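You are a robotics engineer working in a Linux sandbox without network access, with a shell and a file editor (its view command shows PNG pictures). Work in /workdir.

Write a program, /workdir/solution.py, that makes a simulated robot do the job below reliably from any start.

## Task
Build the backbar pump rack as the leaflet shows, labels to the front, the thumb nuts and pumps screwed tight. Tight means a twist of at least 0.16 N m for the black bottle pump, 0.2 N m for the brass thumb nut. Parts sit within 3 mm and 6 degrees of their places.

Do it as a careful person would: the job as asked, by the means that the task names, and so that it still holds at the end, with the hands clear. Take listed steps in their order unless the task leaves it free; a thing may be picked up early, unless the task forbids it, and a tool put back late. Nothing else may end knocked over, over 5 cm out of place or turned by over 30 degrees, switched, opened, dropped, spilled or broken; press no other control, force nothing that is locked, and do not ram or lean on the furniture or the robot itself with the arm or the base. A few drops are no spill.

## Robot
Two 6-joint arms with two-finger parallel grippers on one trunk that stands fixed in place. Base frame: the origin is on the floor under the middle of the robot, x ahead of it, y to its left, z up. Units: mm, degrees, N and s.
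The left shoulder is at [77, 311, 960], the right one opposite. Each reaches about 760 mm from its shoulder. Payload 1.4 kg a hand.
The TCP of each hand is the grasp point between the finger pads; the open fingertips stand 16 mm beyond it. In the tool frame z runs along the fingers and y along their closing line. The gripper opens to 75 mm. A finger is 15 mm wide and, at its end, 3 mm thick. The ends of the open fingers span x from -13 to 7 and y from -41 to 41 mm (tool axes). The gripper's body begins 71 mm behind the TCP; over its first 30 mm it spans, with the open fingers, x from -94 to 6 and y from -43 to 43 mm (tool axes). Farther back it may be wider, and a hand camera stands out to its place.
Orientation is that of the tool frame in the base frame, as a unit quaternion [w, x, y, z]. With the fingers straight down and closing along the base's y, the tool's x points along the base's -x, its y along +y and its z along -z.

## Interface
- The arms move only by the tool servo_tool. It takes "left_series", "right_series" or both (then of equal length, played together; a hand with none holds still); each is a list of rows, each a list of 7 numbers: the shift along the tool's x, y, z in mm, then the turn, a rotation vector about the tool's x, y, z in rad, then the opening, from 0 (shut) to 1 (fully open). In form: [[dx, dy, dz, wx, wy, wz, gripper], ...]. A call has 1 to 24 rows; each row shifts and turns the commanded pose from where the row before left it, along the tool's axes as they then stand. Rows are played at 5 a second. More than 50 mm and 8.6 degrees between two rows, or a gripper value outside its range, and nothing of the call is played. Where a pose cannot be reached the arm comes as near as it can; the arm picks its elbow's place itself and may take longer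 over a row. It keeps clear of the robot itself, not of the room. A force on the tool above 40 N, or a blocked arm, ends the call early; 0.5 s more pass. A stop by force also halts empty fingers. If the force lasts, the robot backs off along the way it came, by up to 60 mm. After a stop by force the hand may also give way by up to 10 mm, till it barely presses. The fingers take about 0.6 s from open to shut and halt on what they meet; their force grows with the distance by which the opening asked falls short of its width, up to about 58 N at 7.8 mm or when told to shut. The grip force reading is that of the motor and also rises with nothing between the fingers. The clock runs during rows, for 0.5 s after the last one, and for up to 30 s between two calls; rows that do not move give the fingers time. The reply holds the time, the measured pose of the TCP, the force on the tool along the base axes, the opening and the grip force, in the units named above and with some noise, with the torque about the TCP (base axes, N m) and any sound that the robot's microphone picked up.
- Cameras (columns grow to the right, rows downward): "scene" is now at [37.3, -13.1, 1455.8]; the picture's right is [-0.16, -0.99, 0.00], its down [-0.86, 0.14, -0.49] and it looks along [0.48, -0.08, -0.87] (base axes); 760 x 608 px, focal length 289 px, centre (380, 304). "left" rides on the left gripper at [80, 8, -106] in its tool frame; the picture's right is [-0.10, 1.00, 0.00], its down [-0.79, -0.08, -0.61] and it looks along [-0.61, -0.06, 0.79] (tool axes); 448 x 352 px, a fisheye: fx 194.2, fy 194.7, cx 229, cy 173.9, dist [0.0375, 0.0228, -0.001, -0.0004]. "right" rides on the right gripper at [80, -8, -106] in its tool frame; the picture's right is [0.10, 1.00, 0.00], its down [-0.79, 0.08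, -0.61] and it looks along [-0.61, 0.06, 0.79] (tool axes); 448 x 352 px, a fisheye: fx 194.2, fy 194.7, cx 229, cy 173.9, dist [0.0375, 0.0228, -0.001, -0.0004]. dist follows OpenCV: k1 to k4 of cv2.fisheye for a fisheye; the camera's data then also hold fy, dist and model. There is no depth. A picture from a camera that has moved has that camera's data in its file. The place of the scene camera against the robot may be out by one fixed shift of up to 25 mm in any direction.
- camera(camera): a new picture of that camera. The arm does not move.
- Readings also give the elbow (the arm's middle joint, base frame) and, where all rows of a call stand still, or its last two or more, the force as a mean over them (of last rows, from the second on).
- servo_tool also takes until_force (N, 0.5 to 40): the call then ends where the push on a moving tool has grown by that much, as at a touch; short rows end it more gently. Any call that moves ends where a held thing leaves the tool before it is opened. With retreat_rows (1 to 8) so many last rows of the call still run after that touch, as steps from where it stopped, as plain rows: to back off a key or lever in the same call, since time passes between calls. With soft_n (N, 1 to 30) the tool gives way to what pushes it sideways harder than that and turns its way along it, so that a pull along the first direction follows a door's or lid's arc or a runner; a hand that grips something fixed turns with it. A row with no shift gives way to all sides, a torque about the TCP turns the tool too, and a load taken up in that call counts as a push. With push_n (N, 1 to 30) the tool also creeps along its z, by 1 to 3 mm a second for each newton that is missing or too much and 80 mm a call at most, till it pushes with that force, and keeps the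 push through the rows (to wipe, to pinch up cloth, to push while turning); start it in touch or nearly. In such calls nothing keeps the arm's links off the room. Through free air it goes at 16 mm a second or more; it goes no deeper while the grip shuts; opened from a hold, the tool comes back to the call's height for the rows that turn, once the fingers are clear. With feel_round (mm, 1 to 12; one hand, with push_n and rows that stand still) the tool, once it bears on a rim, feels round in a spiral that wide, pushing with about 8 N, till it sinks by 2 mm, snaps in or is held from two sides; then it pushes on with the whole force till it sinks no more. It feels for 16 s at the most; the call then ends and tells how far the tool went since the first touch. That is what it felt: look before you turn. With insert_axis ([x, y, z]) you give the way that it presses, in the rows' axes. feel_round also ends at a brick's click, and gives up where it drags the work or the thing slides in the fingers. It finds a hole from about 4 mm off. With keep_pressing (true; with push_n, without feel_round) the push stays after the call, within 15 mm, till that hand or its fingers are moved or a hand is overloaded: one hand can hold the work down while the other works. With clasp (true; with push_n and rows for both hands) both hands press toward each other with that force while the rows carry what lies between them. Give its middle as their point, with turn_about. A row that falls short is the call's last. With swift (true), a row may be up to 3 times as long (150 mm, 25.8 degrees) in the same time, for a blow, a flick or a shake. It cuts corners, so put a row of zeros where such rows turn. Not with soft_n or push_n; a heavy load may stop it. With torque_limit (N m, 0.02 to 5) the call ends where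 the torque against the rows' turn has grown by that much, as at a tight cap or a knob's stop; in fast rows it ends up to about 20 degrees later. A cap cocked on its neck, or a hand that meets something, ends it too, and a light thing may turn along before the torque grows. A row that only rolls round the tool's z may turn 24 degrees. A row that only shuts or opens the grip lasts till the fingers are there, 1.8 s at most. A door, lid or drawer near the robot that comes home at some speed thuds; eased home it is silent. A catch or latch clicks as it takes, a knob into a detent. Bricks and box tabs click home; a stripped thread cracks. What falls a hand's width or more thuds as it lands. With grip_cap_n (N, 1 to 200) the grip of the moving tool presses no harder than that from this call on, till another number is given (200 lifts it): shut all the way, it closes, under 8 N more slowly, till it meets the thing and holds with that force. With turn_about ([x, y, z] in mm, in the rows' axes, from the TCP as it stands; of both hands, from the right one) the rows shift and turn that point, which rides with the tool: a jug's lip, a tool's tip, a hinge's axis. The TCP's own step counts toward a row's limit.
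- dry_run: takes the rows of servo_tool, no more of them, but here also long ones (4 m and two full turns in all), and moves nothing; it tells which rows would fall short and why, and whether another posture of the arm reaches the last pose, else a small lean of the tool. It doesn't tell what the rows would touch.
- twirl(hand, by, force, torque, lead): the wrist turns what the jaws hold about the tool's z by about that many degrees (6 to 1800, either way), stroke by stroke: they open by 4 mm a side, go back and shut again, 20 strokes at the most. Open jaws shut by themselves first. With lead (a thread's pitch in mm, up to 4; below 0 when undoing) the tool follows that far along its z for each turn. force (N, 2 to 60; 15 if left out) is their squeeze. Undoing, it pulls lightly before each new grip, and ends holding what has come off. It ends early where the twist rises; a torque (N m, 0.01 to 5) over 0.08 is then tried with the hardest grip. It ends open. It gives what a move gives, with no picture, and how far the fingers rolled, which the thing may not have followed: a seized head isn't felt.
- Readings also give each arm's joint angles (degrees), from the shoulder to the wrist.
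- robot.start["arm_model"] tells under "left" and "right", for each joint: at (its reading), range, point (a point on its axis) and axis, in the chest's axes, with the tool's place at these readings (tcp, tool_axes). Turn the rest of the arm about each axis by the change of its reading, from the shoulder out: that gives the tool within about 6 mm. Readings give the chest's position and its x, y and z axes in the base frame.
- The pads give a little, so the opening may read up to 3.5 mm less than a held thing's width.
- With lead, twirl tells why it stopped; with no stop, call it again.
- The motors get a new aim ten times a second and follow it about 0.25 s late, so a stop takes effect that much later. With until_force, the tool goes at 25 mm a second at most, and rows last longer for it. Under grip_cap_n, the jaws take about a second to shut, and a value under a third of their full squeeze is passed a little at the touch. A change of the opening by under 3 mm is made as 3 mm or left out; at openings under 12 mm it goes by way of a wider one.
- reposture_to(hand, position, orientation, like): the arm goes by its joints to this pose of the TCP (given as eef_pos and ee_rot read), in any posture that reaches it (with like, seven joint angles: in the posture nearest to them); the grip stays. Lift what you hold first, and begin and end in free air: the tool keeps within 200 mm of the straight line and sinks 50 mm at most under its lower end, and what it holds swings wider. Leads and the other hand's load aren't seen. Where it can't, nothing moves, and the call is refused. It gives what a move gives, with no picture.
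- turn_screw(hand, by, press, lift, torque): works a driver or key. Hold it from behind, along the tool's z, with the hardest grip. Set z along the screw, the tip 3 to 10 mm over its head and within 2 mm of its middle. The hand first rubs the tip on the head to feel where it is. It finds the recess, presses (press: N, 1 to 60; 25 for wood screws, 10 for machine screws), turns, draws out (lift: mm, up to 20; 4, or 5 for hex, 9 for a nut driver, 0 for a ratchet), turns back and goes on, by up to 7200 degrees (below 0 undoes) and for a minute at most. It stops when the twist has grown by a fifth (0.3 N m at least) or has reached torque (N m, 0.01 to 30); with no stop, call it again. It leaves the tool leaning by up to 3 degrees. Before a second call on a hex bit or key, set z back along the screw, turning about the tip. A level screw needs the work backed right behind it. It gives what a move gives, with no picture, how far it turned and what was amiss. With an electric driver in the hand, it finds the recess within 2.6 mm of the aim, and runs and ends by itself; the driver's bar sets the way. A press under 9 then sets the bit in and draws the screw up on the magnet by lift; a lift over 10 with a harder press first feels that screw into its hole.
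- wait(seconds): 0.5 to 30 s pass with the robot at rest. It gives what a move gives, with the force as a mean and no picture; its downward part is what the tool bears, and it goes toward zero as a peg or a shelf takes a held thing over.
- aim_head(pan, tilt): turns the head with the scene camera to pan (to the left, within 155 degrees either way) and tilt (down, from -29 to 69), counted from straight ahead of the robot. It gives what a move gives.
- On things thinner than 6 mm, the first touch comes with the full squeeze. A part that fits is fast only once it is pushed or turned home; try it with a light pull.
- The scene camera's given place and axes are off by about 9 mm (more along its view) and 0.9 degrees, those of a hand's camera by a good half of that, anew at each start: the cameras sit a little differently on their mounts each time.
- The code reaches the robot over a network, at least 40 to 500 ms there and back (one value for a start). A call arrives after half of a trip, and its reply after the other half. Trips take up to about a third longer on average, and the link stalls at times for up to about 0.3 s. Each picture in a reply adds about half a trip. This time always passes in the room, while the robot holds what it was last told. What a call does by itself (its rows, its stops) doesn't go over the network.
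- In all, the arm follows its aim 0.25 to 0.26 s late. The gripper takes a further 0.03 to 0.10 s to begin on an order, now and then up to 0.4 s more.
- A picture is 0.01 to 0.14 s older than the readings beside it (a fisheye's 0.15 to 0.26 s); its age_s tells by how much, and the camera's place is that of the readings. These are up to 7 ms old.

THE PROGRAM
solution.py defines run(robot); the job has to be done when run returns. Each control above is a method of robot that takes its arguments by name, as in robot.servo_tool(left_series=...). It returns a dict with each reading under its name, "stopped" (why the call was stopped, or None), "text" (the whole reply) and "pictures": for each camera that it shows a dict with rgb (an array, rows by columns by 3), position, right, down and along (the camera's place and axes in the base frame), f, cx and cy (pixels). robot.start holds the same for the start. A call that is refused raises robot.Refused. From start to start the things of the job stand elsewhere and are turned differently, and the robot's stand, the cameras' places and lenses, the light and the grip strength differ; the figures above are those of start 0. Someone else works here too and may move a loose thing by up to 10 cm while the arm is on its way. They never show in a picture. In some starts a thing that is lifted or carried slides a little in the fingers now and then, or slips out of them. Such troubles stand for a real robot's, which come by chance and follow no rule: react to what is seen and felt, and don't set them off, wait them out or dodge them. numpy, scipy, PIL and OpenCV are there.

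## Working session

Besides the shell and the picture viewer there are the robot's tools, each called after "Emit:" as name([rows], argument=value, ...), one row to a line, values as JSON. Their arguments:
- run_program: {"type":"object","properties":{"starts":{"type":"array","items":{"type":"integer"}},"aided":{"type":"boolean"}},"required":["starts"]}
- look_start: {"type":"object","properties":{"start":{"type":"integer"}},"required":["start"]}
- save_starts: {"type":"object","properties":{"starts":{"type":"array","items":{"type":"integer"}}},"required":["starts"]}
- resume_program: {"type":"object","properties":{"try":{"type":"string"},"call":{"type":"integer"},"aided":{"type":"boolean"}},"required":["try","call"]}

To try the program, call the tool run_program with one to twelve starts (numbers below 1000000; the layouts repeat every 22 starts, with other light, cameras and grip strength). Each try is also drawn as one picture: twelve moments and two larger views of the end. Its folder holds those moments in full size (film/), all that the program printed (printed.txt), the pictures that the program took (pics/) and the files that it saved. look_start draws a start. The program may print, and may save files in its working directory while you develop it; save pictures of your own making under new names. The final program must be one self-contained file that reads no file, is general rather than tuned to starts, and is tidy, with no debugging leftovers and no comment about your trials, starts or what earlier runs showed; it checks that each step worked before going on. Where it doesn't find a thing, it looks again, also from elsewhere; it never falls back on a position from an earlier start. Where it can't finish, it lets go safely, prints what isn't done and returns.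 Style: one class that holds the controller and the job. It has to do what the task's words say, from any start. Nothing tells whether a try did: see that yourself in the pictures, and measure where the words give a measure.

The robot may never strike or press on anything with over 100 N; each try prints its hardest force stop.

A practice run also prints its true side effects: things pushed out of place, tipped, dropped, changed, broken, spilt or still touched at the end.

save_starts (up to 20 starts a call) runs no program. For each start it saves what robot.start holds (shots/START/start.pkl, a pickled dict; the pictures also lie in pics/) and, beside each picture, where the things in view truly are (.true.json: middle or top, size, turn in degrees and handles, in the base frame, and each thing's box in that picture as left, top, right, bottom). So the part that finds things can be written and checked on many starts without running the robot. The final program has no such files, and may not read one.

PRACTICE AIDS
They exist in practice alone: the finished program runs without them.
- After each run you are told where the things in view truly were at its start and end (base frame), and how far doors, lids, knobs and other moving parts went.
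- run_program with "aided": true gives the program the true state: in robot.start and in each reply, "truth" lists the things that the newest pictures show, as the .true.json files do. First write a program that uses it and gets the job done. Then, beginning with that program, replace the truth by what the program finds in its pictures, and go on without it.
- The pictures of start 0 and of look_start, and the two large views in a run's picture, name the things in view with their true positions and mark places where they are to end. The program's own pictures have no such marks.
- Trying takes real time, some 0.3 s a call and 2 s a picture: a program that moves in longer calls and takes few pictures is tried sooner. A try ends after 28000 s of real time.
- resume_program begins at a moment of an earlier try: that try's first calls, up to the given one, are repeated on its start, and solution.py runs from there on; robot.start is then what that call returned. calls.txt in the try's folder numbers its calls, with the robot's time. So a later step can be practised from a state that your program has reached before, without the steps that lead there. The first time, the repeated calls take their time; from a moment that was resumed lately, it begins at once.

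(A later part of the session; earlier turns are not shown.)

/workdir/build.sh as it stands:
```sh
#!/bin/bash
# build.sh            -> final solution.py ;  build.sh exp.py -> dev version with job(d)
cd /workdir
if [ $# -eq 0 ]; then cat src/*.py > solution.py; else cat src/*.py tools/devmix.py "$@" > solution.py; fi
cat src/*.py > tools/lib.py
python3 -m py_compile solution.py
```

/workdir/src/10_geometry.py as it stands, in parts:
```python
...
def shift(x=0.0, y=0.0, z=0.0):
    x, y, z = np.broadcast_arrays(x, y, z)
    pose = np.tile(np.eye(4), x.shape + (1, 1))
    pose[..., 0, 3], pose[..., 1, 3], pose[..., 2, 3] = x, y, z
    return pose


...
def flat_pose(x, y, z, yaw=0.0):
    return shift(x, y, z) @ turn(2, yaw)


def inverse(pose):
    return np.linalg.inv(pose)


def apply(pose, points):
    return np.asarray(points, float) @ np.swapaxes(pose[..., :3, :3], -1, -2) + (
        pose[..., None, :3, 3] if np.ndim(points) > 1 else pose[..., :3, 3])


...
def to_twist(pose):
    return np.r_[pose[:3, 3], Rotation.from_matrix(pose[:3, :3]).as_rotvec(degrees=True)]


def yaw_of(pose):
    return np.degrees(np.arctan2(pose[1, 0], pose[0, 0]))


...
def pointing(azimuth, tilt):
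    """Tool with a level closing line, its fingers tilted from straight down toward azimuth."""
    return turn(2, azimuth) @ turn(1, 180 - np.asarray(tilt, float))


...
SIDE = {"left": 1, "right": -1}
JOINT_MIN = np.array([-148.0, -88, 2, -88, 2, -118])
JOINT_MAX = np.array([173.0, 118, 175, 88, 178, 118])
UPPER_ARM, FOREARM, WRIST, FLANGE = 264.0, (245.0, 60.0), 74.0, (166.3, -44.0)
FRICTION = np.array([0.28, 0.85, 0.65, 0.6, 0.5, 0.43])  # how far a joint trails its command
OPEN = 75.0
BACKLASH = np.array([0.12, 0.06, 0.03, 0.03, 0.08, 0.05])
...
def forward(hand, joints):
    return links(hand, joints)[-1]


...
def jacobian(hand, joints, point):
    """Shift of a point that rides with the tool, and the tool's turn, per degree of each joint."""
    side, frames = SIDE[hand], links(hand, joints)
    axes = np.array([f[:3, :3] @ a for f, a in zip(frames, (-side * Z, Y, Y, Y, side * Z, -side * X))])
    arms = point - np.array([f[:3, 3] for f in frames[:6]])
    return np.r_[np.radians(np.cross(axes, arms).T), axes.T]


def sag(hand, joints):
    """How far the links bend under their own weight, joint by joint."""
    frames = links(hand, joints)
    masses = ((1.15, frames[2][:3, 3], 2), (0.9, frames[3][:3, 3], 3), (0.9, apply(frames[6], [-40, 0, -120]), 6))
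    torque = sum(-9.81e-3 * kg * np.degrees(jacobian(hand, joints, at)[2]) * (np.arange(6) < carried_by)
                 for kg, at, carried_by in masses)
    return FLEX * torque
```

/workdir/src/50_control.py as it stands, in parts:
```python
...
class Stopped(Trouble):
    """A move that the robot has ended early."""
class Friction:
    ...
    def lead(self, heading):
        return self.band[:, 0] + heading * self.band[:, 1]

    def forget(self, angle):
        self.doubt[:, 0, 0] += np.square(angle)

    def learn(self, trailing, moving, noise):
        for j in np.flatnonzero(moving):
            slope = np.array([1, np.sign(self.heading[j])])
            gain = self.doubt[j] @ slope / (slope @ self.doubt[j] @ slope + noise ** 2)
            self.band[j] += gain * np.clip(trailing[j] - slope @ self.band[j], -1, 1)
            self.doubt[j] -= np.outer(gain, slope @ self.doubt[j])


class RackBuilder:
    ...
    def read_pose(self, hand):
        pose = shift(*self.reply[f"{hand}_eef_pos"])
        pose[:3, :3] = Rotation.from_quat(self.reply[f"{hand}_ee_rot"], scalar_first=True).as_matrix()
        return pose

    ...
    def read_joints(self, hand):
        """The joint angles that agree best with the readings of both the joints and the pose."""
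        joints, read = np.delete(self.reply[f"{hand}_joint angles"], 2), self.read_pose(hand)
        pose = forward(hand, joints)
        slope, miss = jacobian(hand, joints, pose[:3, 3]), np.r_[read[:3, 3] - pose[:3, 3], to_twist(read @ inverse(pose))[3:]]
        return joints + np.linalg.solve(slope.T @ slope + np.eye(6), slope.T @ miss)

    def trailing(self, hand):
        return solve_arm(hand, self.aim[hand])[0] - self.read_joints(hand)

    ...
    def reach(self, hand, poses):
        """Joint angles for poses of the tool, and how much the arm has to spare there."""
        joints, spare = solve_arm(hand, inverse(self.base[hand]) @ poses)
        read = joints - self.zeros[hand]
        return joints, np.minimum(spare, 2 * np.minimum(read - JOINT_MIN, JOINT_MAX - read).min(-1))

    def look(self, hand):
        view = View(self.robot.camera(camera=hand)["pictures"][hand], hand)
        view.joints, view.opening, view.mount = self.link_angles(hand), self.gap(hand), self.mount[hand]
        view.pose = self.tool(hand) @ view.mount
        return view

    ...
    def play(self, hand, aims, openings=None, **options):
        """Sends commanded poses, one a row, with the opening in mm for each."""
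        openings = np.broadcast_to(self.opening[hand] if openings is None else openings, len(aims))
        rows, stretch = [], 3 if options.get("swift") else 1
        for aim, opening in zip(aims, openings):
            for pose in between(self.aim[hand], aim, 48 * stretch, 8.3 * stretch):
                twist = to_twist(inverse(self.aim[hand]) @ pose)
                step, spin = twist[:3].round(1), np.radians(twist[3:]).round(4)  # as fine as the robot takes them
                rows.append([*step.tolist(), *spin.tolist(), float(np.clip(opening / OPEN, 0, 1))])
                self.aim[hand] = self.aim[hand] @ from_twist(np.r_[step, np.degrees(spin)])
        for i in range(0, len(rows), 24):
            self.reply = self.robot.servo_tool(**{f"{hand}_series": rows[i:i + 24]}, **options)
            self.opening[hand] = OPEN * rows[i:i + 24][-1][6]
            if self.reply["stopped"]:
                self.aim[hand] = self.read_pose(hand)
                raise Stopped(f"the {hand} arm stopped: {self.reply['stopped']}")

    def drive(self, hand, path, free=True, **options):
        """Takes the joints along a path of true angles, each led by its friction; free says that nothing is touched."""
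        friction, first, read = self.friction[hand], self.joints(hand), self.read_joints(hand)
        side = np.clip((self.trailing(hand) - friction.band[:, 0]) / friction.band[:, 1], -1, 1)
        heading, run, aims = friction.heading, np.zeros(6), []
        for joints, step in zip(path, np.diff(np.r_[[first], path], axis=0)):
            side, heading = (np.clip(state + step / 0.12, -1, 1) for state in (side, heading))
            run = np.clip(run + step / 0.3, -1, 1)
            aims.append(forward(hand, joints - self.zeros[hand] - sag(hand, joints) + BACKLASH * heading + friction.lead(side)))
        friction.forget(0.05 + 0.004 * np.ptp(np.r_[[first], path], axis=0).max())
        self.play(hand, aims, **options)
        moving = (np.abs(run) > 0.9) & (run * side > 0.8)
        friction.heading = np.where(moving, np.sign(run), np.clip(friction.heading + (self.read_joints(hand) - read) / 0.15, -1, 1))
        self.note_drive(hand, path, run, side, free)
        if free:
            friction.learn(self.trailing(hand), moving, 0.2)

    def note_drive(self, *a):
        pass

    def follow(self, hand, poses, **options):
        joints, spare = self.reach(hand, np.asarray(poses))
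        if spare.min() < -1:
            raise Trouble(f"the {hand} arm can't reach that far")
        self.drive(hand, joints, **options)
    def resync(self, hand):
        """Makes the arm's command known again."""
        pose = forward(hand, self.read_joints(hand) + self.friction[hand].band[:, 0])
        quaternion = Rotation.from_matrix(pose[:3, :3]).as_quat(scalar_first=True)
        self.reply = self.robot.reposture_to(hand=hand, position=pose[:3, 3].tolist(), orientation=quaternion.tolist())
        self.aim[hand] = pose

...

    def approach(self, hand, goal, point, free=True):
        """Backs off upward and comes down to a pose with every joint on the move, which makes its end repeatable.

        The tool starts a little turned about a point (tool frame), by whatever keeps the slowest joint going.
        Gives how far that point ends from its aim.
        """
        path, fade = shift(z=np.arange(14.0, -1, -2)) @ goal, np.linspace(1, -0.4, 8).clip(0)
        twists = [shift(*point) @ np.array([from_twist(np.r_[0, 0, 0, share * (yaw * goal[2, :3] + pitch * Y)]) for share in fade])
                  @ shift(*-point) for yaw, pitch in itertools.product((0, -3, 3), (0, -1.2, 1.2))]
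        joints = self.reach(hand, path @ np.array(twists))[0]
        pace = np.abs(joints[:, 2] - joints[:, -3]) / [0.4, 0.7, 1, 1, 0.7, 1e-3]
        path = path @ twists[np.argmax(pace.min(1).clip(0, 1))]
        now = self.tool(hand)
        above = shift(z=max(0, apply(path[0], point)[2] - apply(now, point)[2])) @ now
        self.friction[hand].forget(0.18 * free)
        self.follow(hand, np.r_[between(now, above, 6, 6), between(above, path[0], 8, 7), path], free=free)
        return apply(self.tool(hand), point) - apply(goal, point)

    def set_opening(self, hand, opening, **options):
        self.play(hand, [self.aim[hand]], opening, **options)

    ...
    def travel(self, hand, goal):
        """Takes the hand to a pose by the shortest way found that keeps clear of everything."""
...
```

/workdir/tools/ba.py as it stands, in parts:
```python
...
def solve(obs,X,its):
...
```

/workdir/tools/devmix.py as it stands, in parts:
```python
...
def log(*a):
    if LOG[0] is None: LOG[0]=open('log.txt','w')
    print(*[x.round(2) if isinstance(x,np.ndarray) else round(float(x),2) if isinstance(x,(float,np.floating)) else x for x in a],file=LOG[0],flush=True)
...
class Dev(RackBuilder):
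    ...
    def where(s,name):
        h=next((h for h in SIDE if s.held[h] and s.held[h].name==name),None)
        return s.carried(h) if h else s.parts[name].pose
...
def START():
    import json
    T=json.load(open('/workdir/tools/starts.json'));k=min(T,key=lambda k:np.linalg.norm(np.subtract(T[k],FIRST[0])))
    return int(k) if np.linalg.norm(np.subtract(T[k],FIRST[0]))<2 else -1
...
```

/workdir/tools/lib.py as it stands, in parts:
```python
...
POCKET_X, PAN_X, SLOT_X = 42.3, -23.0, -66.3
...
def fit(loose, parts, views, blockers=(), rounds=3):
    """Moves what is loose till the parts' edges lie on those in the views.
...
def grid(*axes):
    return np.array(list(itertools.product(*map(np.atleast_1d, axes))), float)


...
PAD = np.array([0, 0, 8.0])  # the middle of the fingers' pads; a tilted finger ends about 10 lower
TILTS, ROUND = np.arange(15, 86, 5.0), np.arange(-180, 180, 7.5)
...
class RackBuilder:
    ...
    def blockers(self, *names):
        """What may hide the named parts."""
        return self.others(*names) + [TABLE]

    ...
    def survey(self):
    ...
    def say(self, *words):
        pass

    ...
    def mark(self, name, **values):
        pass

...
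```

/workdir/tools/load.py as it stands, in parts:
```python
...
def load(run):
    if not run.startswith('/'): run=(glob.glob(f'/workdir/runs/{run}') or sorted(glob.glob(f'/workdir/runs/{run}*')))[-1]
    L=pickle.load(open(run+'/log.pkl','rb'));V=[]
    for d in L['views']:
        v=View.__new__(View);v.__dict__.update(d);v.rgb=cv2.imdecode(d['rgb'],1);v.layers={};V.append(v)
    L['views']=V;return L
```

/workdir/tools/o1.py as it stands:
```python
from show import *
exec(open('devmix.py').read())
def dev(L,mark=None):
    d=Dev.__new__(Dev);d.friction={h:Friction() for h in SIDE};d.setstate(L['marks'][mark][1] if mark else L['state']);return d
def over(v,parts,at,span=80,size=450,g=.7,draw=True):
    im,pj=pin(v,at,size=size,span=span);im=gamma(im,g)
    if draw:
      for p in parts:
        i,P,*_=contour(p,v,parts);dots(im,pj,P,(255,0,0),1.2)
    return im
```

```bash
cd /workdir && python3 - <<'E'
import re
p='src/10_geometry.py';s=open(p).read()
s=s.replace("JOINT_MAX = np.array([173.0, 118, 175, 88, 178, 118])","JOINT_MAX = np.array([66.0, 118, 175, 88, 178, 118])  # the first keeps the arm off the robot's chest")
s=s.replace("FRICTION = np.array([0.28, 0.85, 0.65, 0.6, 0.5, 0.43])  # how far a joint trails its command\n",
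"""FRICTION = np.array([0.27, 0.8, 0.6, 0.58, 0.53, 0.42])  # how far a joint trails its command
SCATTER = np.array([0.08, 0.14, 0.3, 0.17, 0.13, 0.13])  # how far from its aim it comes to rest
RUN_UP = np.array([0.4, 0.7, 0.9, 0.9, 0.9, 0.9])  # the way that it needs to end one move like another
""")
s=s.replace('''def sag(hand, joints):''','''def best_steps(slope, miss):
    """The steps of those joints that, for all their scatter, should leave least of a miss."""
    options = []
    for chosen in itertools.product((0, 1), repeat=6):
        used = slope * chosen
        steps = np.linalg.solve(used.T @ used + 0.03 * np.eye(6), used.T @ miss)
        options.append((miss @ (miss - used @ steps) + np.sum((0.6 * SCATTER * used) ** 2) + 0.02 * sum(chosen), steps))
    return min(options, key=lambda option: option[0])[1]


def sag(hand, joints):''')
open(p,'w').write(s)
p='src/50_control.py';s=open(p).read()
s=s.replace('''            self.doubt[j] -= np.outer(gain, slope @ self.doubt[j])
''','''            self.doubt[j] -= np.outer(gain, slope @ self.doubt[j])
        self.band = np.c_[self.band[:, 0].clip(-0.8, 0.8), self.band[:, 1].clip(0.5 * FRICTION, 1.5 * FRICTION)]
''')
s=s.replace('''                self.aim[hand] = self.read_pose(hand)
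                raise Stopped(f"the {hand} arm stopped: {self.reply['stopped']}")
''','''                reason = self.reply["stopped"]
                self.resync(hand)
                raise Stopped(f"the {hand} arm {reason}")
''')
a=s.index("    def drive(");b=s.index("    def note_drive")
s=s[:a]+'''    def drive(self, hand, path, free=True, **options):
        """Takes the joints along a path of true angles, each led by its friction; free says that nothing is touched.

        A joint that is to stand still gets a command in the middle of its friction, which holds it best.
        """
        friction, read = self.friction[hand], self.read_joints(hand)
        steps = np.diff(np.r_[[self.joints(hand)], path], axis=0)
        side = np.clip((self.trailing(hand) - friction.band[:, 0]) / friction.band[:, 1], -1, 1) * steps.any(0)
        heading, run, commands = friction.heading, np.zeros(6), []
        for joints, step in zip(path, steps):
            side, heading = (np.clip(state + step / 0.12, -1, 1) for state in (side, heading))
            run = np.clip(run + step / 0.3, -1, 1)
            commands.append(joints - self.zeros[hand] - sag(hand, joints) + BACKLASH * heading + friction.lead(side))
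        friction.forget(0.08 + 0.002 * np.abs(steps).sum(0).max())
        self.play(hand, forward(hand, np.clip(commands, JOINT_MIN - 1, JOINT_MAX + 1)), **options)
        moving = (np.abs(run) > 0.9) & (run * side > 0.8)
        friction.heading = np.where(moving, np.sign(run), np.clip(friction.heading + (self.read_joints(hand) - read) / 0.15, -1, 1))
        self.note_drive(hand, path, run, side, free)
        if "out of reach" in self.reply["text"]:
            self.resync(hand)
        elif free and np.abs(self.trailing(hand)).max() < 2.2:
            friction.learn(self.trailing(hand), moving, 0.2)

'''+s[b:]
a=s.index("    def approach(");b=s.index("    def set_opening")
s=s[:a]+'''    def slopes(self, hand, spot):
        """The shift of a spot (tool frame) and the turn of the tool, per degree of each joint."""
        joints = self.joints(hand)
        return np.kron(np.eye(2), self.base[hand][:3, :3]) @ jacobian(hand, joints, apply(forward(hand, joints), spot))

    def nudge(self, hand, steps):
        """Moves single joints by small steps, each with a run-up from above or from the side that it last came from."""
        way = np.where([1, 0, 0, 0, 1, 1] * (self.friction[hand].heading < 0), -1, 1)
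        start = way * np.minimum(way * steps - RUN_UP, 0) * (steps != 0)
        self.drive(hand, self.joints(hand) + start + np.outer([0, 0, 0.4, 0.7, 0.88, 1], steps - start))

    def settle(self, hand, goal, spot, enough, hover=0.0, length=0.0):
        """Trims joints till a spot (tool frame) is where the goal pose has it; gives the miss that is left.

        With hover the spot stays that high, at the place from which a dip takes it there.
        length is that of a part whose ends have to be in place too.
        """
        weights = np.array([1, 1, 0.7, 0.12, 0.12, 0.08 + np.radians(length / 2)])
        for trial in range(9):
            slope, tool = self.slopes(hand, spot), self.tool(hand)
            miss = np.r_[apply(goal, spot) - apply(tool, spot), to_twist(goal @ inverse(tool))[3:]]
            rise, height = slope[2], -miss[2]
            if hover:
                slope, miss = slope - np.outer(slope[:, 1], rise / rise[1]), miss + slope[:, 1] * height / rise[1]
            error = np.linalg.norm(weights * miss)
            steps = best_steps(weights[:, None] * slope, weights * miss) * (error > enough * (1 + trial / 8))
            if hover and not 0.55 * hover < height + rise @ steps < hover + 5:
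                steps[1] = (hover - height - rise @ steps) / rise[1]
            self.say("  settle", trial, height, miss, steps)
            if trial == 8 or not steps.any():
                return error
            self.nudge(hand, steps)

    def dip(self, hand, spot, depth):
        """Lowers a spot (tool frame) by the shoulder joint alone, or lifts it."""
        shares = np.linspace(0, 1, int(max(depth / 2.5, -depth / 5)) + 2)[1:]
        self.drive(hand, self.joints(hand) + np.outer(shares, np.eye(6)[1] * -depth / self.slopes(hand, spot)[2, 1]), free=False)

'''+s[b:]
open(p,'w').write(s)
E
cat > tools/ex20.py <<'E'
def job(d):
    d.survey();d.mark('surveyed');rng=np.random.default_rng(START())
    h='left' if START()%2 else 'right'
    az=yaw_of(flat_pose(0,0,0,0))
    def pose(y):
        G=shift(POCKET_X,y,150)@pointing(*grid(ROUND,(35,40,45,50)).T);q,sp=d.reach(h,G)
        return G[np.argmax(np.minimum(sp,70)-np.abs(q[:,4]-90)/3)]
    g=pose(40*SIDE[h]);d.travel(h,g);log('q',d.joints(h),d.reach(h,g)[1])
    def see(tag):
        v=d.look(h);q=d.read_joints(h);v.pose=d.tool(h,q+sag(h,q)+d.zeros[h])@v.mount;p=v.pose.copy()
        fit([([v],shift(*v.pose[:3,3]),[2,2,2,.3,.3,.3])],[d.parts['rack']]+[x for n,x in d.parts.items() if n in('holder','leaflet','pan','keeper') or 'bottle' in n],[v],d.blockers('rack'))
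        at=apply(inverse(p),[0,0,0]);log('SEE',tag,apply(v.pose,at),'read',q,'trail',d.trailing(h))
    for j in (0,4):
      for s in (1,-1,1,-1):
        d.drive(h,d.joints(h)+np.outer([.3,.6,.8,1],s*1.2*np.eye(6)[j]));see(f'j{j+1} moved {s}')
        q=d.read_joints(h);d.play(h,[forward(h,q+d.friction[h].lead(-s*.6*np.eye(6)[j]))]*2);see(f'j{j+1} eased {s}')
    for y in (100,-20,-100):
        g=pose(y*SIDE[h]);d.travel(h,shift(z=10)@g);log('q',d.joints(h),d.reach(h,g)[1])
        for k in range(4):
            G=shift(*rng.uniform(-2,2,2))@g
            e=d.settle(h,G,PAD,.5,hover=7);d.dip(h,PAD,(apply(d.tool(h),PAD)-apply(G,PAD))[2])
            log('LANDED',e,apply(d.tool(h),PAD)-apply(G,PAD))
            if k==3: log('GRASP',d.settle(h,shift(1,1,-2)@G,PAD,1.1))
            d.dip(h,PAD,-8)
E
./build.sh tools/ex20.py && echo ok
```

```text
ok
```

Emit:
run_program(starts=[1,2,5], aided=true)

```text
start 1: the program ran to its end; ended at 237 s after 141 calls; force stops 0; side effects: none; picture: runs/031_start1/film.png
truly, at the start (base frame, mm): purple backbar bottle middle [544.0, 145.0, 801.0], turned -5.0 degrees; purple name tag middle [352.0, 23.0, 763.0], turned -97.0 degrees; orange backbar bottle middle [641.0, 284.0, 801.0], turned -100.0 degrees; orange name tag middle [343.0, -48.0, 763.0], turned -97.0 degrees; green backbar bottle middle [446.0, 326.0, 801.0], turned -152.0 degrees; green name tag middle [360.0, 95.0, 763.0], turned -97.0 degrees; white keeper plate middle [421.0, -215.0, 756.0], turned -2.0 degrees; black drip pan middle [566.0, -313.0, 748.0], turned 2.0 degrees; steel drip grate middle [507.0, -420.0, 752.0], turned -7.0 degrees; black bottle pump middle [379.0, 248.0, 816.0], turned -90.0 degrees; black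 bottle pump middle [454.0, 248.0, 816.0], turned -90.0 degrees; black bottle pump middle [529.0, 248.0, 816.0], turned -90.0 degrees; brass thumb nut middle [301.0, -325.0, 746.0], turned -99.0 degrees; brass thumb nut middle [356.0, -314.0, 746.0], turned -72.0 degrees; wooden plate rest middle [421.0, -215.0, 747.0], turned -92.0 degrees; small yellow t-shirt middle [438.0, 558.0, 770.0], its own corners (two of the hem, then the upper outer ends) [[422.0, 593.0, 748.0], [420.0, 566.0, 741.0], [352.0, 501.0, 741.0], [538.0, 587.0, 741.0]], the middle of its top edge [463.0, 516.0, 741.0], 21% lying open
truly, at the end (base frame, mm): purple backbar bottle middle [544.0, 145.0, 801.0], turned -5.0 degrees; purple name tag middle [352.0, 23.0, 763.0], turned -97.0 degrees; orange backbar bottle middle [641.0, 284.0, 801.0], turned -100.0 degrees; orange name tag middle [343.0, -48.0, 763.0], turned -97.0 degrees; green name tag middle [360.0, 95.0, 763.0], turned -97.0 degrees; white keeper plate middle [421.0, -215.0, 756.0], turned -2.0 degrees; black drip pan middle [566.0, -313.0, 748.0], turned 2.0 degrees; steel drip grate middle [507.0, -420.0, 752.0], turned -7.0 degrees; brass thumb nut middle [301.0, -325.0, 746.0], turned -99.0 degrees; brass thumb nut middle [356.0, -314.0, 746.0], turned -72.0 degrees; steel pump rack middle [474.0, -35.0, 801.0], turned -90.0 degrees; wooden plate rest middle [421.0, -215.0, 747.0], turned -92.0 degrees; leaflet middle [717.0, 2.0, 873.0], turned -88.0 degrees; wooden tag holder middle [352.0, 23.0, 748.0], turned -97.0 degrees

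start 2: the program ran to its end; ended at 231 s after 137 calls; force stops 0; side effects: none; picture: runs/031_start2/film.png
truly, at the start (base frame, mm): purple backbar bottle middle [727.0, 324.0, 801.0], turned -167.0 degrees; purple name tag middle [386.0, 82.0, 763.0], turned -85.0 degrees; orange backbar bottle middle [469.0, 212.0, 801.0], turned 139.0 degrees; orange name tag middle [393.0, 10.0, 763.0], turned -85.0 degrees; green backbar bottle middle [586.0, 205.0, 801.0], turned 84.0 degrees; green name tag middle [380.0, 154.0, 763.0], turned -85.0 degrees; white keeper plate middle [503.0, -169.0, 756.0], turned -1.0 degrees; black drip pan middle [533.0, -271.0, 748.0], turned -165.0 degrees; steel drip grate middle [554.0, -381.0, 752.0], turned 171.0 degrees; black bottle pump middle [429.0, 298.0, 816.0], turned -90.0 degrees; black bottle pump middle [504.0, 298.0, 816.0], turned -90.0 degrees; black bottle pump middle [579.0, 298.0, 816.0], turned -90.0 degrees; brass thumb nut middle [341.0, -253.0, 746.0], turned -73.0 degrees; brass thumb nut middle [356.0, -375.0, 746.0], turned -72.0 degrees; wooden tag holder middle [386.0, 82.0, 748.0], turned -85.0 degrees; wooden plate rest middle [503.0, -169.0, 747.0], turned -91.0 degrees
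truly, at the end (base frame, mm): purple backbar bottle middle [727.0, 324.0, 801.0], turned -167.0 degrees; purple name tag middle [386.0, 82.0, 763.0], turned -85.0 degrees; orange backbar bottle middle [469.0, 212.0, 801.0], turned 139.0 degrees; orange name tag middle [393.0, 10.0, 763.0], turned -85.0 degrees; green backbar bottle middle [586.0, 205.0, 801.0], turned 84.0 degrees; green name tag middle [380.0, 154.0, 763.0], turned -85.0 degrees; white keeper plate middle [503.0, -169.0, 756.0], turned -1.0 degrees; black drip pan middle [533.0, -271.0, 748.0], turned -165.0 degrees; steel drip grate middle [554.0, -381.0, 752.0], turned 171.0 degrees; black bottle pump middle [429.0, 298.0, 816.0], turned -90.0 degrees; black bottle pump middle [504.0, 298.0, 816.0], turned -90.0 degrees; black bottle pump middle [579.0, 298.0, 816.0], turned -90.0 degrees; brass thumb nut middle [341.0, -253.0, 746.0], turned -73.0 degrees; brass thumb nut middle [356.0, -375.0, 746.0], turned -72.0 degrees; steel pump rack middle [524.0, 15.0, 801.0], turned -90.0 degrees; leaflet middle [770.0, 42.0, 873.0], turned -86.0 degrees

start 5: the program ran to its end; ended at 278 s after 157 calls; force stops 0; side effects: none; picture: runs/031_start5/film.png
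truly, at the start (base frame, mm): purple backbar bottle middle [591.0, 315.0, 801.0], turned 39.0 degrees; purple name tag middle [425.0, -14.0, 763.0], turned -108.0 degrees; orange backbar bottle middle [755.0, 265.0, 801.0], turned 76.0 degrees; orange name tag middle [403.0, -83.0, 763.0], turned -108.0 degrees; green backbar bottle middle [507.0, 165.0, 801.0], turned -54.0 degrees; green name tag middle [447.0, 54.0, 763.0], turned -108.0 degrees; white keeper plate middle [550.0, -222.0, 756.0], turned -3.0 degrees; black drip pan middle [598.0, -299.0, 748.0], turned -1.0 degrees; steel drip grate middle [571.0, -411.0, 752.0], turned -29.0 degrees; black bottle pump middle [479.0, 248.0, 816.0], turned -90.0 degrees; black bottle pump middle [554.0, 248.0, 816.0], turned -90.0 degrees; black bottle pump middle [629.0, 248.0, 816.0], turned -90.0 degrees; brass thumb nut middle [455.0, -287.0, 746.0], turned -85.0 degrees; brass thumb nut middle [439.0, -372.0, 746.0], turned -103.0 degrees; wooden tag holder middle [425.0, -14.0, 748.0], turned -108.0 degrees; small yellow t-shirt middle [538.0, 558.0, 770.0], its own corners (two of the hem, then the upper outer ends) [[522.0, 593.0, 748.0], [520.0, 566.0, 741.0], [452.0, 501.0, 741.0], [638.0, 587.0, 741.0]], the middle of its top edge [563.0, 516.0, 741.0], 21% lying open
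truly, at the end (base frame, mm): purple backbar bottle middle [591.0, 315.0, 801.0], turned 39.0 degrees; purple name tag middle [425.0, -14.0, 763.0], turned -108.0 degrees; orange backbar bottle middle [755.0, 265.0, 801.0], turned 76.0 degrees; orange name tag middle [403.0, -83.0, 763.0], turned -108.0 degrees; green name tag middle [447.0, 54.0, 763.0], turned -108.0 degrees; white keeper plate middle [550.0, -222.0, 756.0], turned -3.0 degrees; black drip pan middle [598.0, -299.0, 748.0], turned -1.0 degrees; steel drip grate middle [571.0, -411.0, 752.0], turned -29.0 degrees; black bottle pump middle [554.0, 248.0, 816.0], turned -90.0 degrees; black bottle pump middle [629.0, 248.0, 816.0], turned -90.0 degrees; brass thumb nut middle [455.0, -287.0, 746.0], turned -85.0 degrees; brass thumb nut middle [439.0, -372.0, 746.0], turned -103.0 degrees; steel pump rack middle [574.0, -35.0, 801.0], turned -90.0 degrees; wooden plate rest middle [550.0, -222.0, 747.0], turned -93.0 degrees; leaflet middle [809.0, 7.0, 873.0], turned -89.0 degrees; wooden tag holder middle [425.0, -14.0, 748.0], turned -108.0 degrees
```

```bash
cd /workdir && for s in 1 2 5; do echo == $s; grep SEE runs/031_start$s/log.txt | sed 's/read.*trail/tr/' | cut -c1-110 | head -$((s==5?0:16)); grep -E "^q|LANDED|GRASP" runs/031_start$s/log.txt | cut -c1-80 | tr '\n' ';' | sed 's/q /\nq /g; s/LANDED//g'; echo; grep -c "settle" runs/031_start$s/log.txt; done
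```

```text
== 1
SEE j1 moved 1 [ 0.97  0.77 -0.08] tr [ 0.35 -0.08 -0.08 -0.03  0.    0.04]
SEE j1 eased 1 [ 0.27 -0.11 -0.01] tr [ 0.13 -0.09 -0.16 -0.43  0.14  0.25]
SEE j1 moved -1 [-1.16 -1.83  0.17] tr [-0.32 -0.06 -0.24 -0.36 -0.06  0.2 ]
SEE j1 eased -1 [-0.12 -0.64 -0.04] tr [ 0.04 -0.03 -0.17 -0.46  0.1   0.18]
SEE j1 moved 1 [1.28 0.77 0.15] tr [ 0.5  -0.04 -0.18 -0.39  0.13  0.12]
SEE j1 eased 1 [ 0.22 -0.27  0.29] tr [ 0.08 -0.1  -0.16 -0.41 -0.03  0.14]
SEE j1 moved -1 [-0.8  -1.82 -0.06] tr [-0.43  0.03 -0.26 -0.4   0.14  0.26]
SEE j1 eased -1 [0.52 0.16 0.23] tr [-0.09 -0.15 -0.07 -0.47 -0.02  0.06]
SEE j5 moved 1 [-0.32 -0.91 -0.14] tr [ 0.11  0.04 -0.27  0.01  0.65  0.24]
SEE j5 eased 1 [ 0.25 -0.42  0.  ] tr [-0.01 -0.1  -0.17 -0.45 -0.14  0.2 ]
SEE j5 moved -1 [ 0.06 -0.03 -0.13] tr [ 0.02 -0.05 -0.19 -0.19 -0.67  0.19]
SEE j5 eased -1 [-0.54 -0.93  0.28] tr [ 0.11 -0.12 -0.12 -0.48  0.27  0.1 ]
SEE j5 moved 1 [-0.43 -1.35  0.29] tr [ 0.05 -0.01 -0.24 -0.22  0.49  0.17]
SEE j5 eased 1 [ 0.27 -0.27  0.19] tr [-0.1  -0.08 -0.11 -0.41 -0.28  0.24]
SEE j5 moved -1 [0.75 0.26 0.16] tr [-0.03 -0.05 -0.16 -0.4  -0.68  0.22]
SEE j5 eased -1 [-0.16 -0.87 -0.05] tr [ 0.18 -0.03 -0.17 -0.46  0.26  0.24]

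q [31.27 33.34 91.87 12.44 79.64 -9.39] 69.89;
q [27.18 32.67 86.09 27.04 87.94 -1.84] 77.47; 0.33 [ 0.41 -0.22  3.82]; 0.54 [ 2.05 -1.29  4.79]; 0.62 [ 1.42 -1.32  3.52]; 0.65 [-0.03 -0.68 -0.71];GRASP 0.97;
q [ 31.45  44.1   72.53  23.3   57.48 -30.96] 69.1; 0.49 [-0.16 -0.13  3.14]; 0.51 [-0.03  0.05  2.9 ]; 0.43 [ 0.49 -0.42  2.47]; 0.65 [-0.17  0.14  3.73];GRASP 0.77;
q [42.43 50.39 63.   17.39 81.91 -5.82] 47.05; 0.45 [-0.35  0.13  2.84]; 0.3 [ 0.23  0.05 -0.96]; 0.82 [ 0.66 -1.05  2.21]; 0.31 [-0.67  0.39  2.03];GRASP 1.24;
53
== 2
SEE j1 moved 1 [ 2.43 -1.21 -0.41] tr [ 0.09  0.17  0.06  0.15 -0.16 -0.24]
SEE j1 eased 1 [ 1.34  0.47 -0.27] tr [ 0.02  0.09 -0.01  0.18  0.16 -0.46]
SEE j1 moved -1 [ 0.54  0.84 -0.32] tr [-0.16  0.11 -0.04  0.32  0.04 -0.18]
SEE j1 eased -1 [ 1.07  0.41 -0.16] tr [-0.03  0.11 -0.02  0.15 -0.07 -0.39]
SEE j1 moved 1 [ 2.75 -1.6  -0.17] tr [ 0.24  0.09  0.1   0.07  0.07 -0.3 ]
SEE j1 eased 1 [ 1.45 -0.17  0.01] tr [ 0.09  0.09 -0.06  0.31  0.13 -0.32]
SEE j1 moved -1 [ 0.64  0.72 -0.33] tr [-0.21  0.15 -0.01  0.16 -0.05 -0.14]
SEE j1 eased -1 [ 2.04 -0.17 -0.15] tr [-0.06  0.16 -0.07  0.07 -0.05 -0.36]
SEE j5 moved 1 [ 1.27  0.23 -0.1 ] tr [ 0.02  0.08  0.02 -0.    0.66 -0.33]
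SEE j5 eased 1 [ 1.63 -0.56 -0.24] tr [-0.03  0.09  0.02  0.18 -0.09 -0.39]
SEE j5 moved -1 [ 1.05 -0.57 -0.59] tr [ 0.1   0.15 -0.06  0.22 -0.52 -0.39]
SEE j5 eased -1 [0.85 0.85 0.  ] tr [ 0.02  0.07  0.    0.14  0.32 -0.34]
SEE j5 moved 1 [ 1.24  0.57 -0.19] tr [-0.07  0.14  0.03  0.08  0.47 -0.52]
SEE j5 eased 1 [ 1.59 -0.08 -0.24] tr [-0.07  0.11 -0.02  0.2  -0.26 -0.43]
SEE j5 moved -1 [ 1.16 -0.04 -0.52] tr [ 0.04  0.16 -0.07  0.11 -0.29 -0.27]
SEE j5 eased -1 [ 1.14  0.46 -0.39] tr [ 0.05  0.08  0.05  0.06  0.29 -0.57]

q [28.63 38.16 82.78 13.72 88.8   0.83] 75.17;
q [22.95 39.55 74.38 31.99 90.04  0.39] 73.64; 0.18 [-0.6   0.12 -0.97]; 0.35 [-0.17  0.19  0.94]; 0.5 [0.01 0.73 2.27]; 0.73 [-0.62  0.14  0.37];GRASP 1.21;
q [31.62 42.74 76.2  11.84 80.13 -7.6 ] 69.02; 0.32 [-0.16  0.23  0.29]; 0.22 [ 0.16 -0.03 -1.19]; 0.44 [-0.17 -0.48  0.07]; 0.23 [0.27 0.39 2.94];GRASP 1.02;
q [40.01 55.59 52.61 21.56 92.04  2.46] 33.06; 0.51 [-0.37  0.01 -0.94]; 0.48 [0.04 0.39 1.98]; 0.4 [1.21 0.86 5.41]; 0.41 [0.4  0.96 4.46];GRASP 0.52;
49
== 5

q [26.6  52.15 61.65 16.63 87.23 -1.77] 44.7;
q [21.68 46.   72.82 12.17 89.5  -0.22] 69.25; 0.37 [ 0.17 -0.56  0.67]; 0.41 [ 0.51 -0.64  2.43]; 0.3 [ 0.23 -0.12  1.72]; 0.42 [ 0.69 -0.46  3.51];GRASP 1.22;
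q [32.   62.92 39.53 28.35 91.49  1.8 ] 15.9; 0.49 [-1.72  0.22 -4.1 ]; 0.65 [ 0.48 -0.15  2.06]; 0.24 [-0.52  0.26  0.41]; 0.68 [0.19 0.36 3.19];GRASP 1.25;
q [37.21 73.92 19.76 36.91 89.66  0.3 ] -28.46; 1.41 [-2.    0.73 -2.58]; 1.49 [-1.58  0.61 -1.52]; 1.3 [-0.59  0.76 -1.75]; 1.46 [-0.28  0.54 -2.07];GRASP 1.92;
69
```

```bash
cd /workdir/tools && cat > c6.py <<'E'
from o1 import *
for r in ('031_start1','031_start2'):
    L=load(r);d=dev(L);V=L['views'][18:34];out=[]
    for v in V:
        p0=v.pose.copy();w=copy.copy(v)
        fit([([w],shift(*w.pose[:3,3]),[2,2,2,.3,.3,.3])],[d.parts['rack']]+[x for n,x in d.parts.items() if n in('holder','leaflet','pan','keeper') or 'bottle' in n],[w],d.blockers('rack'))
        out.append((apply(w.pose@inverse(p0),[0,0,0]),apply(w.pose,[0,0,200]),apply(p0,[0,0,200])))
    print(r,'offset sd',np.std([o[0] for o in out],0))
    for i in range(0,16,2): print('  off',out[i][0],out[i+1][0],'true move on easing',out[i+1][1]-out[i][1],'model',out[i+1][2]-out[i][2])
    for x in L['drives']:
        if x[0]>70 and abs(x[8][-1,1]-x[8][-2,1])>.01 and x[8][-1,1]>x[8][-2,1]: print('%s%.2f/%.2f'%('f' if x[6] else 'D',x[3][1],x[7][1].sum()),end=' ')
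    print()
E
python3 c6.py; grep -A14 "^q" ../runs/031_start1/log.txt | sed -n '40,70p' | cut -c1-130
```

```text
031_start1 offset sd [0.65 0.64 0.37]
  off [-0.05 -0.18 -0.57] [-0.75 -1.06 -0.52] true move on easing [ 0.01 -0.03  0.05] model [ 0.87  1.04 -0.05]
  off [-0.64 -0.9  -0.4 ] [ 0.39  0.3  -0.61] true move on easing [0.14 0.   0.07] model [-1.03 -1.47  0.31]
  off [ 0.25 -0.14 -0.36] [-0.88 -0.89  0.06] true move on easing [0.05 0.07 0.29] model [ 1.24  1.28 -0.08]
  off [-0.49 -1.26 -0.25] [0.83 0.73 0.04] true move on easing [ 0.12 -0.03  0.05] model [-1.28 -2.41 -0.25]
  off [ 0.61  0.08 -0.14] [1.17 0.58 0.01] true move on easing [ 0.01 -0.11  0.03] model [-0.37 -0.55 -0.21]
  off [0.45 0.41 0.04] [-0.15 -0.49  0.44] true move on easing [0.1  0.01 0.18] model [ 0.71  0.85 -0.23]
  off [ 0.55 -0.41  0.44] [1.24 0.67 0.34] true move on easing [ 0.14 -0.24  0.28] model [-0.58 -1.51  0.38]
  off [0.97 0.37 0.5 ] [ 0.06 -0.77  0.29] true move on easing [0.09 0.   0.11] model [1.04 1.3  0.32]
D1.06/0.65 D0.95/0.65 D0.82/0.65 f0.95/0.65 D0.86/0.89 f0.99/0.89 f0.81/0.95 f0.93/0.87 D1.21/0.90 f0.83/0.90 f0.67/0.87 D1.09/0.79 f0.95/0.79 D1.19/0.89 f0.70/0.89 D1.24/0.79 f0.85/0.79 f0.83/0.82 D1.25/0.83 D0.70/0.83 f0.52/0.83 f0.34/0.63 f0.46/0.50 f0.69/0.48 D0.81/0.58 f0.96/0.58 D1.24/0.79 f1.06/0.79 f0.73/0.93 
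031_start2 offset sd [0.54 0.79 0.15]
  off [ 2.07 -0.37 -0.55] [ 0.98  1.31 -0.41] true move on easing [ 0.05 -0.01 -0.02] model [ 1.21 -2.   -0.18]
  off [ 1.47 -0.21 -0.51] [ 2.01 -0.64 -0.35] true move on easing [-0.01 -0.03 -0.02] model [-0.6   0.73 -0.14]
  off [ 2.2  -0.77 -0.47] [ 0.9   0.65 -0.29] true move on easing [ 0.05 -0.03  0.01] model [ 1.27 -1.72 -0.1 ]
  off [ 1.54 -0.49 -0.55] [ 2.93 -1.39 -0.36] true move on easing [-0.06 -0.06 -0.09] model [-1.36  1.19 -0.33]
  off [ 2.04 -1.24 -0.59] [ 2.41 -2.02 -0.72] true move on easing [ 0.01  0.05 -0.05] model [-0.25  0.63 -0.  ]
  off [ 1.36 -1.46 -0.87] [ 1.16 -0.03 -0.28] true move on easing [-0.09  0.77  0.29] model [ 0.19 -0.42 -0.36]
  off [ 1.78 -0.46 -0.48] [ 2.13 -1.11 -0.53] true move on easing [-0.03  0.01 -0.05] model [-0.39  0.66  0.  ]
  off [ 1.42 -0.78 -0.62] [ 1.4  -0.26 -0.48] true move on easing [ 0.15 -0.47 -0.05] model [ 0.34 -0.91 -0.29]
f0.94/0.89 D0.84/0.92 f0.89/0.92 D1.16/0.91 f0.94/0.91 D1.21/0.93 f0.91/0.93 D0.98/0.92 f0.84/0.92 f1.05/0.87 f0.97/0.97 D1.02/0.97 f0.90/0.97 D0.80/0.93 f0.71/0.93 D0.80/0.80 f0.63/0.80 D0.98/0.71 f0.72/0.71 f0.69/0.72 f0.73/0.70 D0.73/0.71 f0.43/0.71 f0.40/0.57 D0.73/0.50 f0.65/0.50 D1.00/0.57 D0.93/0.57 f0.85/0.57 f0.83/0.74 
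105 177   settle 3 2.88 [ 2.15 -1.08  0.   -0.53 -1.08 -0.99] [ 0.    0.    0.   -0.68  0.   -0.35]
106 179   settle 4 4.74 [ 0.65 -0.46  0.   -0.43 -0.62 -0.75] [ 0.    0.    0.   -0.24  0.    0.  ]
107 181   settle 5 4.79 [ 0.39 -0.31  0.   -0.4  -0.53 -0.75] [ 0.  0.  0. -0.  0.  0.]
LANDED 0.51 [-0.03  0.05  2.9 ]
109 183   settle 0 2.31 [-1.61  1.64  0.   -0.33 -0.38 -0.7 ] [ 0.   -0.67  0.    0.83  0.   -0.88]
110 185   settle 1 6.56 [-0.35  0.24  0.   -0.58  0.   -0.23] [0. 0. 0. 0. 0. 0.]
LANDED 0.43 [ 0.49 -0.42  2.47]
112 187   settle 0 1.19 [ 0.44 -1.41  0.   -0.65 -0.   -0.24] [ 0.   -0.47  0.   -0.44 -0.35  0.  ]
--
q [42.43 50.39 63.   17.39 81.91 -5.82] 47.05
119 199   settle 0 11.92 [-2.2  -0.37  0.   -0.43 -0.46 -0.01] [ 0.    0.    0.    0.39 -0.58  0.  ]
120 201   settle 1 9.96 [ 1.08 -0.55  0.   -0.49 -1.21  0.54] [ 0.    0.    0.   -0.36  0.   -0.41]
121 203   settle 2 10.69 [ 0.36 -0.23  0.   -0.55 -0.87  0.77] [ 0.  0.  0. -0.  0.  0.]
LANDED 0.45 [-0.35  0.13  2.84]
123 206   settle 0 3.26 [ 0.96 -1.31  0.   -0.55 -0.85  0.79] [ 0.    0.    0.   -0.53  0.    0.38]
124 208   settle 1 4.28 [-0.1  -0.27  0.   -0.25 -0.7   0.56] [0. 0. 0. 0. 0. 0.]
LANDED 0.3 [ 0.23  0.05 -0.96]
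126 210   settle 0 0.89 [ 1.16  0.55  0.   -0.05 -0.59  0.57] [ 0.   -0.57  0.    0.    0.   -1.54]
127 212   settle 1 3.68 [-0.    0.07  0.   -0.69  0.4   1.5 ] [ 0.   -0.31  0.    0.    0.    0.  ]
128 214   settle 2 3.54 [-0.1   0.24  0.   -0.62  0.51  1.56] [ 0.   -0.32  0.    0.    0.    0.  ]
129 216   settle 3 2.65 [ 1.26 -0.72  0.   -0.68  0.41  1.54] [ 0.    0.    0.   -0.44  0.   -0.37]
130 218   settle 4 3.5 [ 1.04 -0.24  0.   -0.88  0.72  1.89] [ 0.    0.    0.   -0.27  0.   -0.62]
131 220   settle 5 3.43 [-0.87  0.48  0.   -0.76  1.57  2.28] [ 0.   -0.41  0.    0.3   0.    0.34]
132 222   settle 6 7.37 [ 1.32 -0.88  0.   -0.9   0.82  1.89] [ 0.    0.    0.   -0.49  0.   -0.27]
```

```bash
cd /workdir/tools && cat > c7.py <<'E'
from o1 import *
L=load('027_start7');d=dev(L,'surveyed')
for v in L['views'][14:34]:
    t=[t for t in v.truth if 'drip pan' in t['name']];tool=inverse(d.base[v.hand])@v.pose@inverse(v.mount)
    print(v.call,v.hand,t and (t[0]['centre'],t[0]['yaw']),tool[:3,3].round() if v.call>42 else '')
E
python3 c7.py; grep -E "CHEAT|TROUBLE|match pan|plan pan" ../runs/027_start7/log.txt | cut -c1-330; cat ../runs/027_start7/printed.txt | head; ls ../runs/027_start7
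```

```text
36 right ([575.0, -200.0, 748.0], 2.0) 
38 right ([575.0, -200.0, 748.0], 2.0) 
40 right ([575.0, -200.0, 748.0], 2.0) 
42 right ([575.0, -200.0, 748.0], 2.0) 
45 right ([617.0, -223.0, 748.0], 1.0) [ 530. -196.  800.]
47 right ([617.0, -223.0, 748.0], 1.0) [ 540. -165.  802.]
49 right ([617.0, -223.0, 748.0], 1.0) [ 514. -177.  786.]
50 right ([617.0, -223.0, 748.0], 1.0) [ 514. -177.  786.]
52 right ([617.0, -223.0, 748.0], 1.0) [ 605. -221.  797.]
54 right ([617.0, -223.0, 748.0], 1.0) [ 599. -164.  796.]
56 right ([617.0, -223.0, 748.0], 1.0) [ 594. -192.  787.]
57 right ([617.0, -223.0, 748.0], 1.0) [ 594. -192.  787.]
60 left ([617.0, -223.0, 748.0], 1.0) [419.  35. 825.]
62 left ([617.0, -223.0, 748.0], 1.0) [421.  53. 819.]
64 left ([617.0, -223.0, 748.0], 1.0) [401.  48. 807.]
66 left ([617.0, -223.0, 748.0], 1.0) [418.  45. 782.]
70 left ([617.0, -223.0, 748.0], 1.0) [420.  43. 800.]
72 left ([617.0, -223.0, 748.0], 1.0) [495. 130. 810.]
74 left ([617.0, -223.0, 748.0], 1.0) [494. 127. 794.]
76 left ([617.0, -223.0, 748.0], 1.0) [493. 129. 791.]
43 70 plan pan right [ 8.78  2.87 37.16] 1.78 45.0
49 105 match pan 3 [0.04] 5.75 [ 1.64 -0.53 -0.06 -0.01  0.   -1.09] [0.84 1.31 0.45]
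TROUBLE the pan is not where it was ['<617 -223 748 y1 t0>']
CHEAT pan {'name': 'black drip pan', 'centre': [617.0, -223.0, 748.0], 'size': [200.0, 49.0, 16.0], 'yaw': 1.0, 'tilt': 0, 'foot_top_z': [740.0, 756.0]} [   0.59 -265.25   -0.55   -0.     -0.    -88.22]
50 105 plan pan right [ 9.15  2.99 36.29] 0.85 50.0
56 120 match pan 3 [0.22] 39.84 [ 0.37  0.39 -0.17  0.01  0.    0.44] [0.37 0.59 0.28]
TROUBLE the pan is not where it was ['<617 -223 748 y1 t0>']
CHEAT pan {'name': 'black drip pan', 'centre': [617.0, -223.0, 748.0], 'size': [200.0, 49.0, 16.0], 'yaw': 1.0, 'tilt': 0, 'foot_top_z': [740.0, 756.0]} [  52.6  -281.04    6.78   -0.46   -0.9    91.17]
calls.txt
film
film.png
log.pkl
log.txt
pics
printed.txt
solution.py
```

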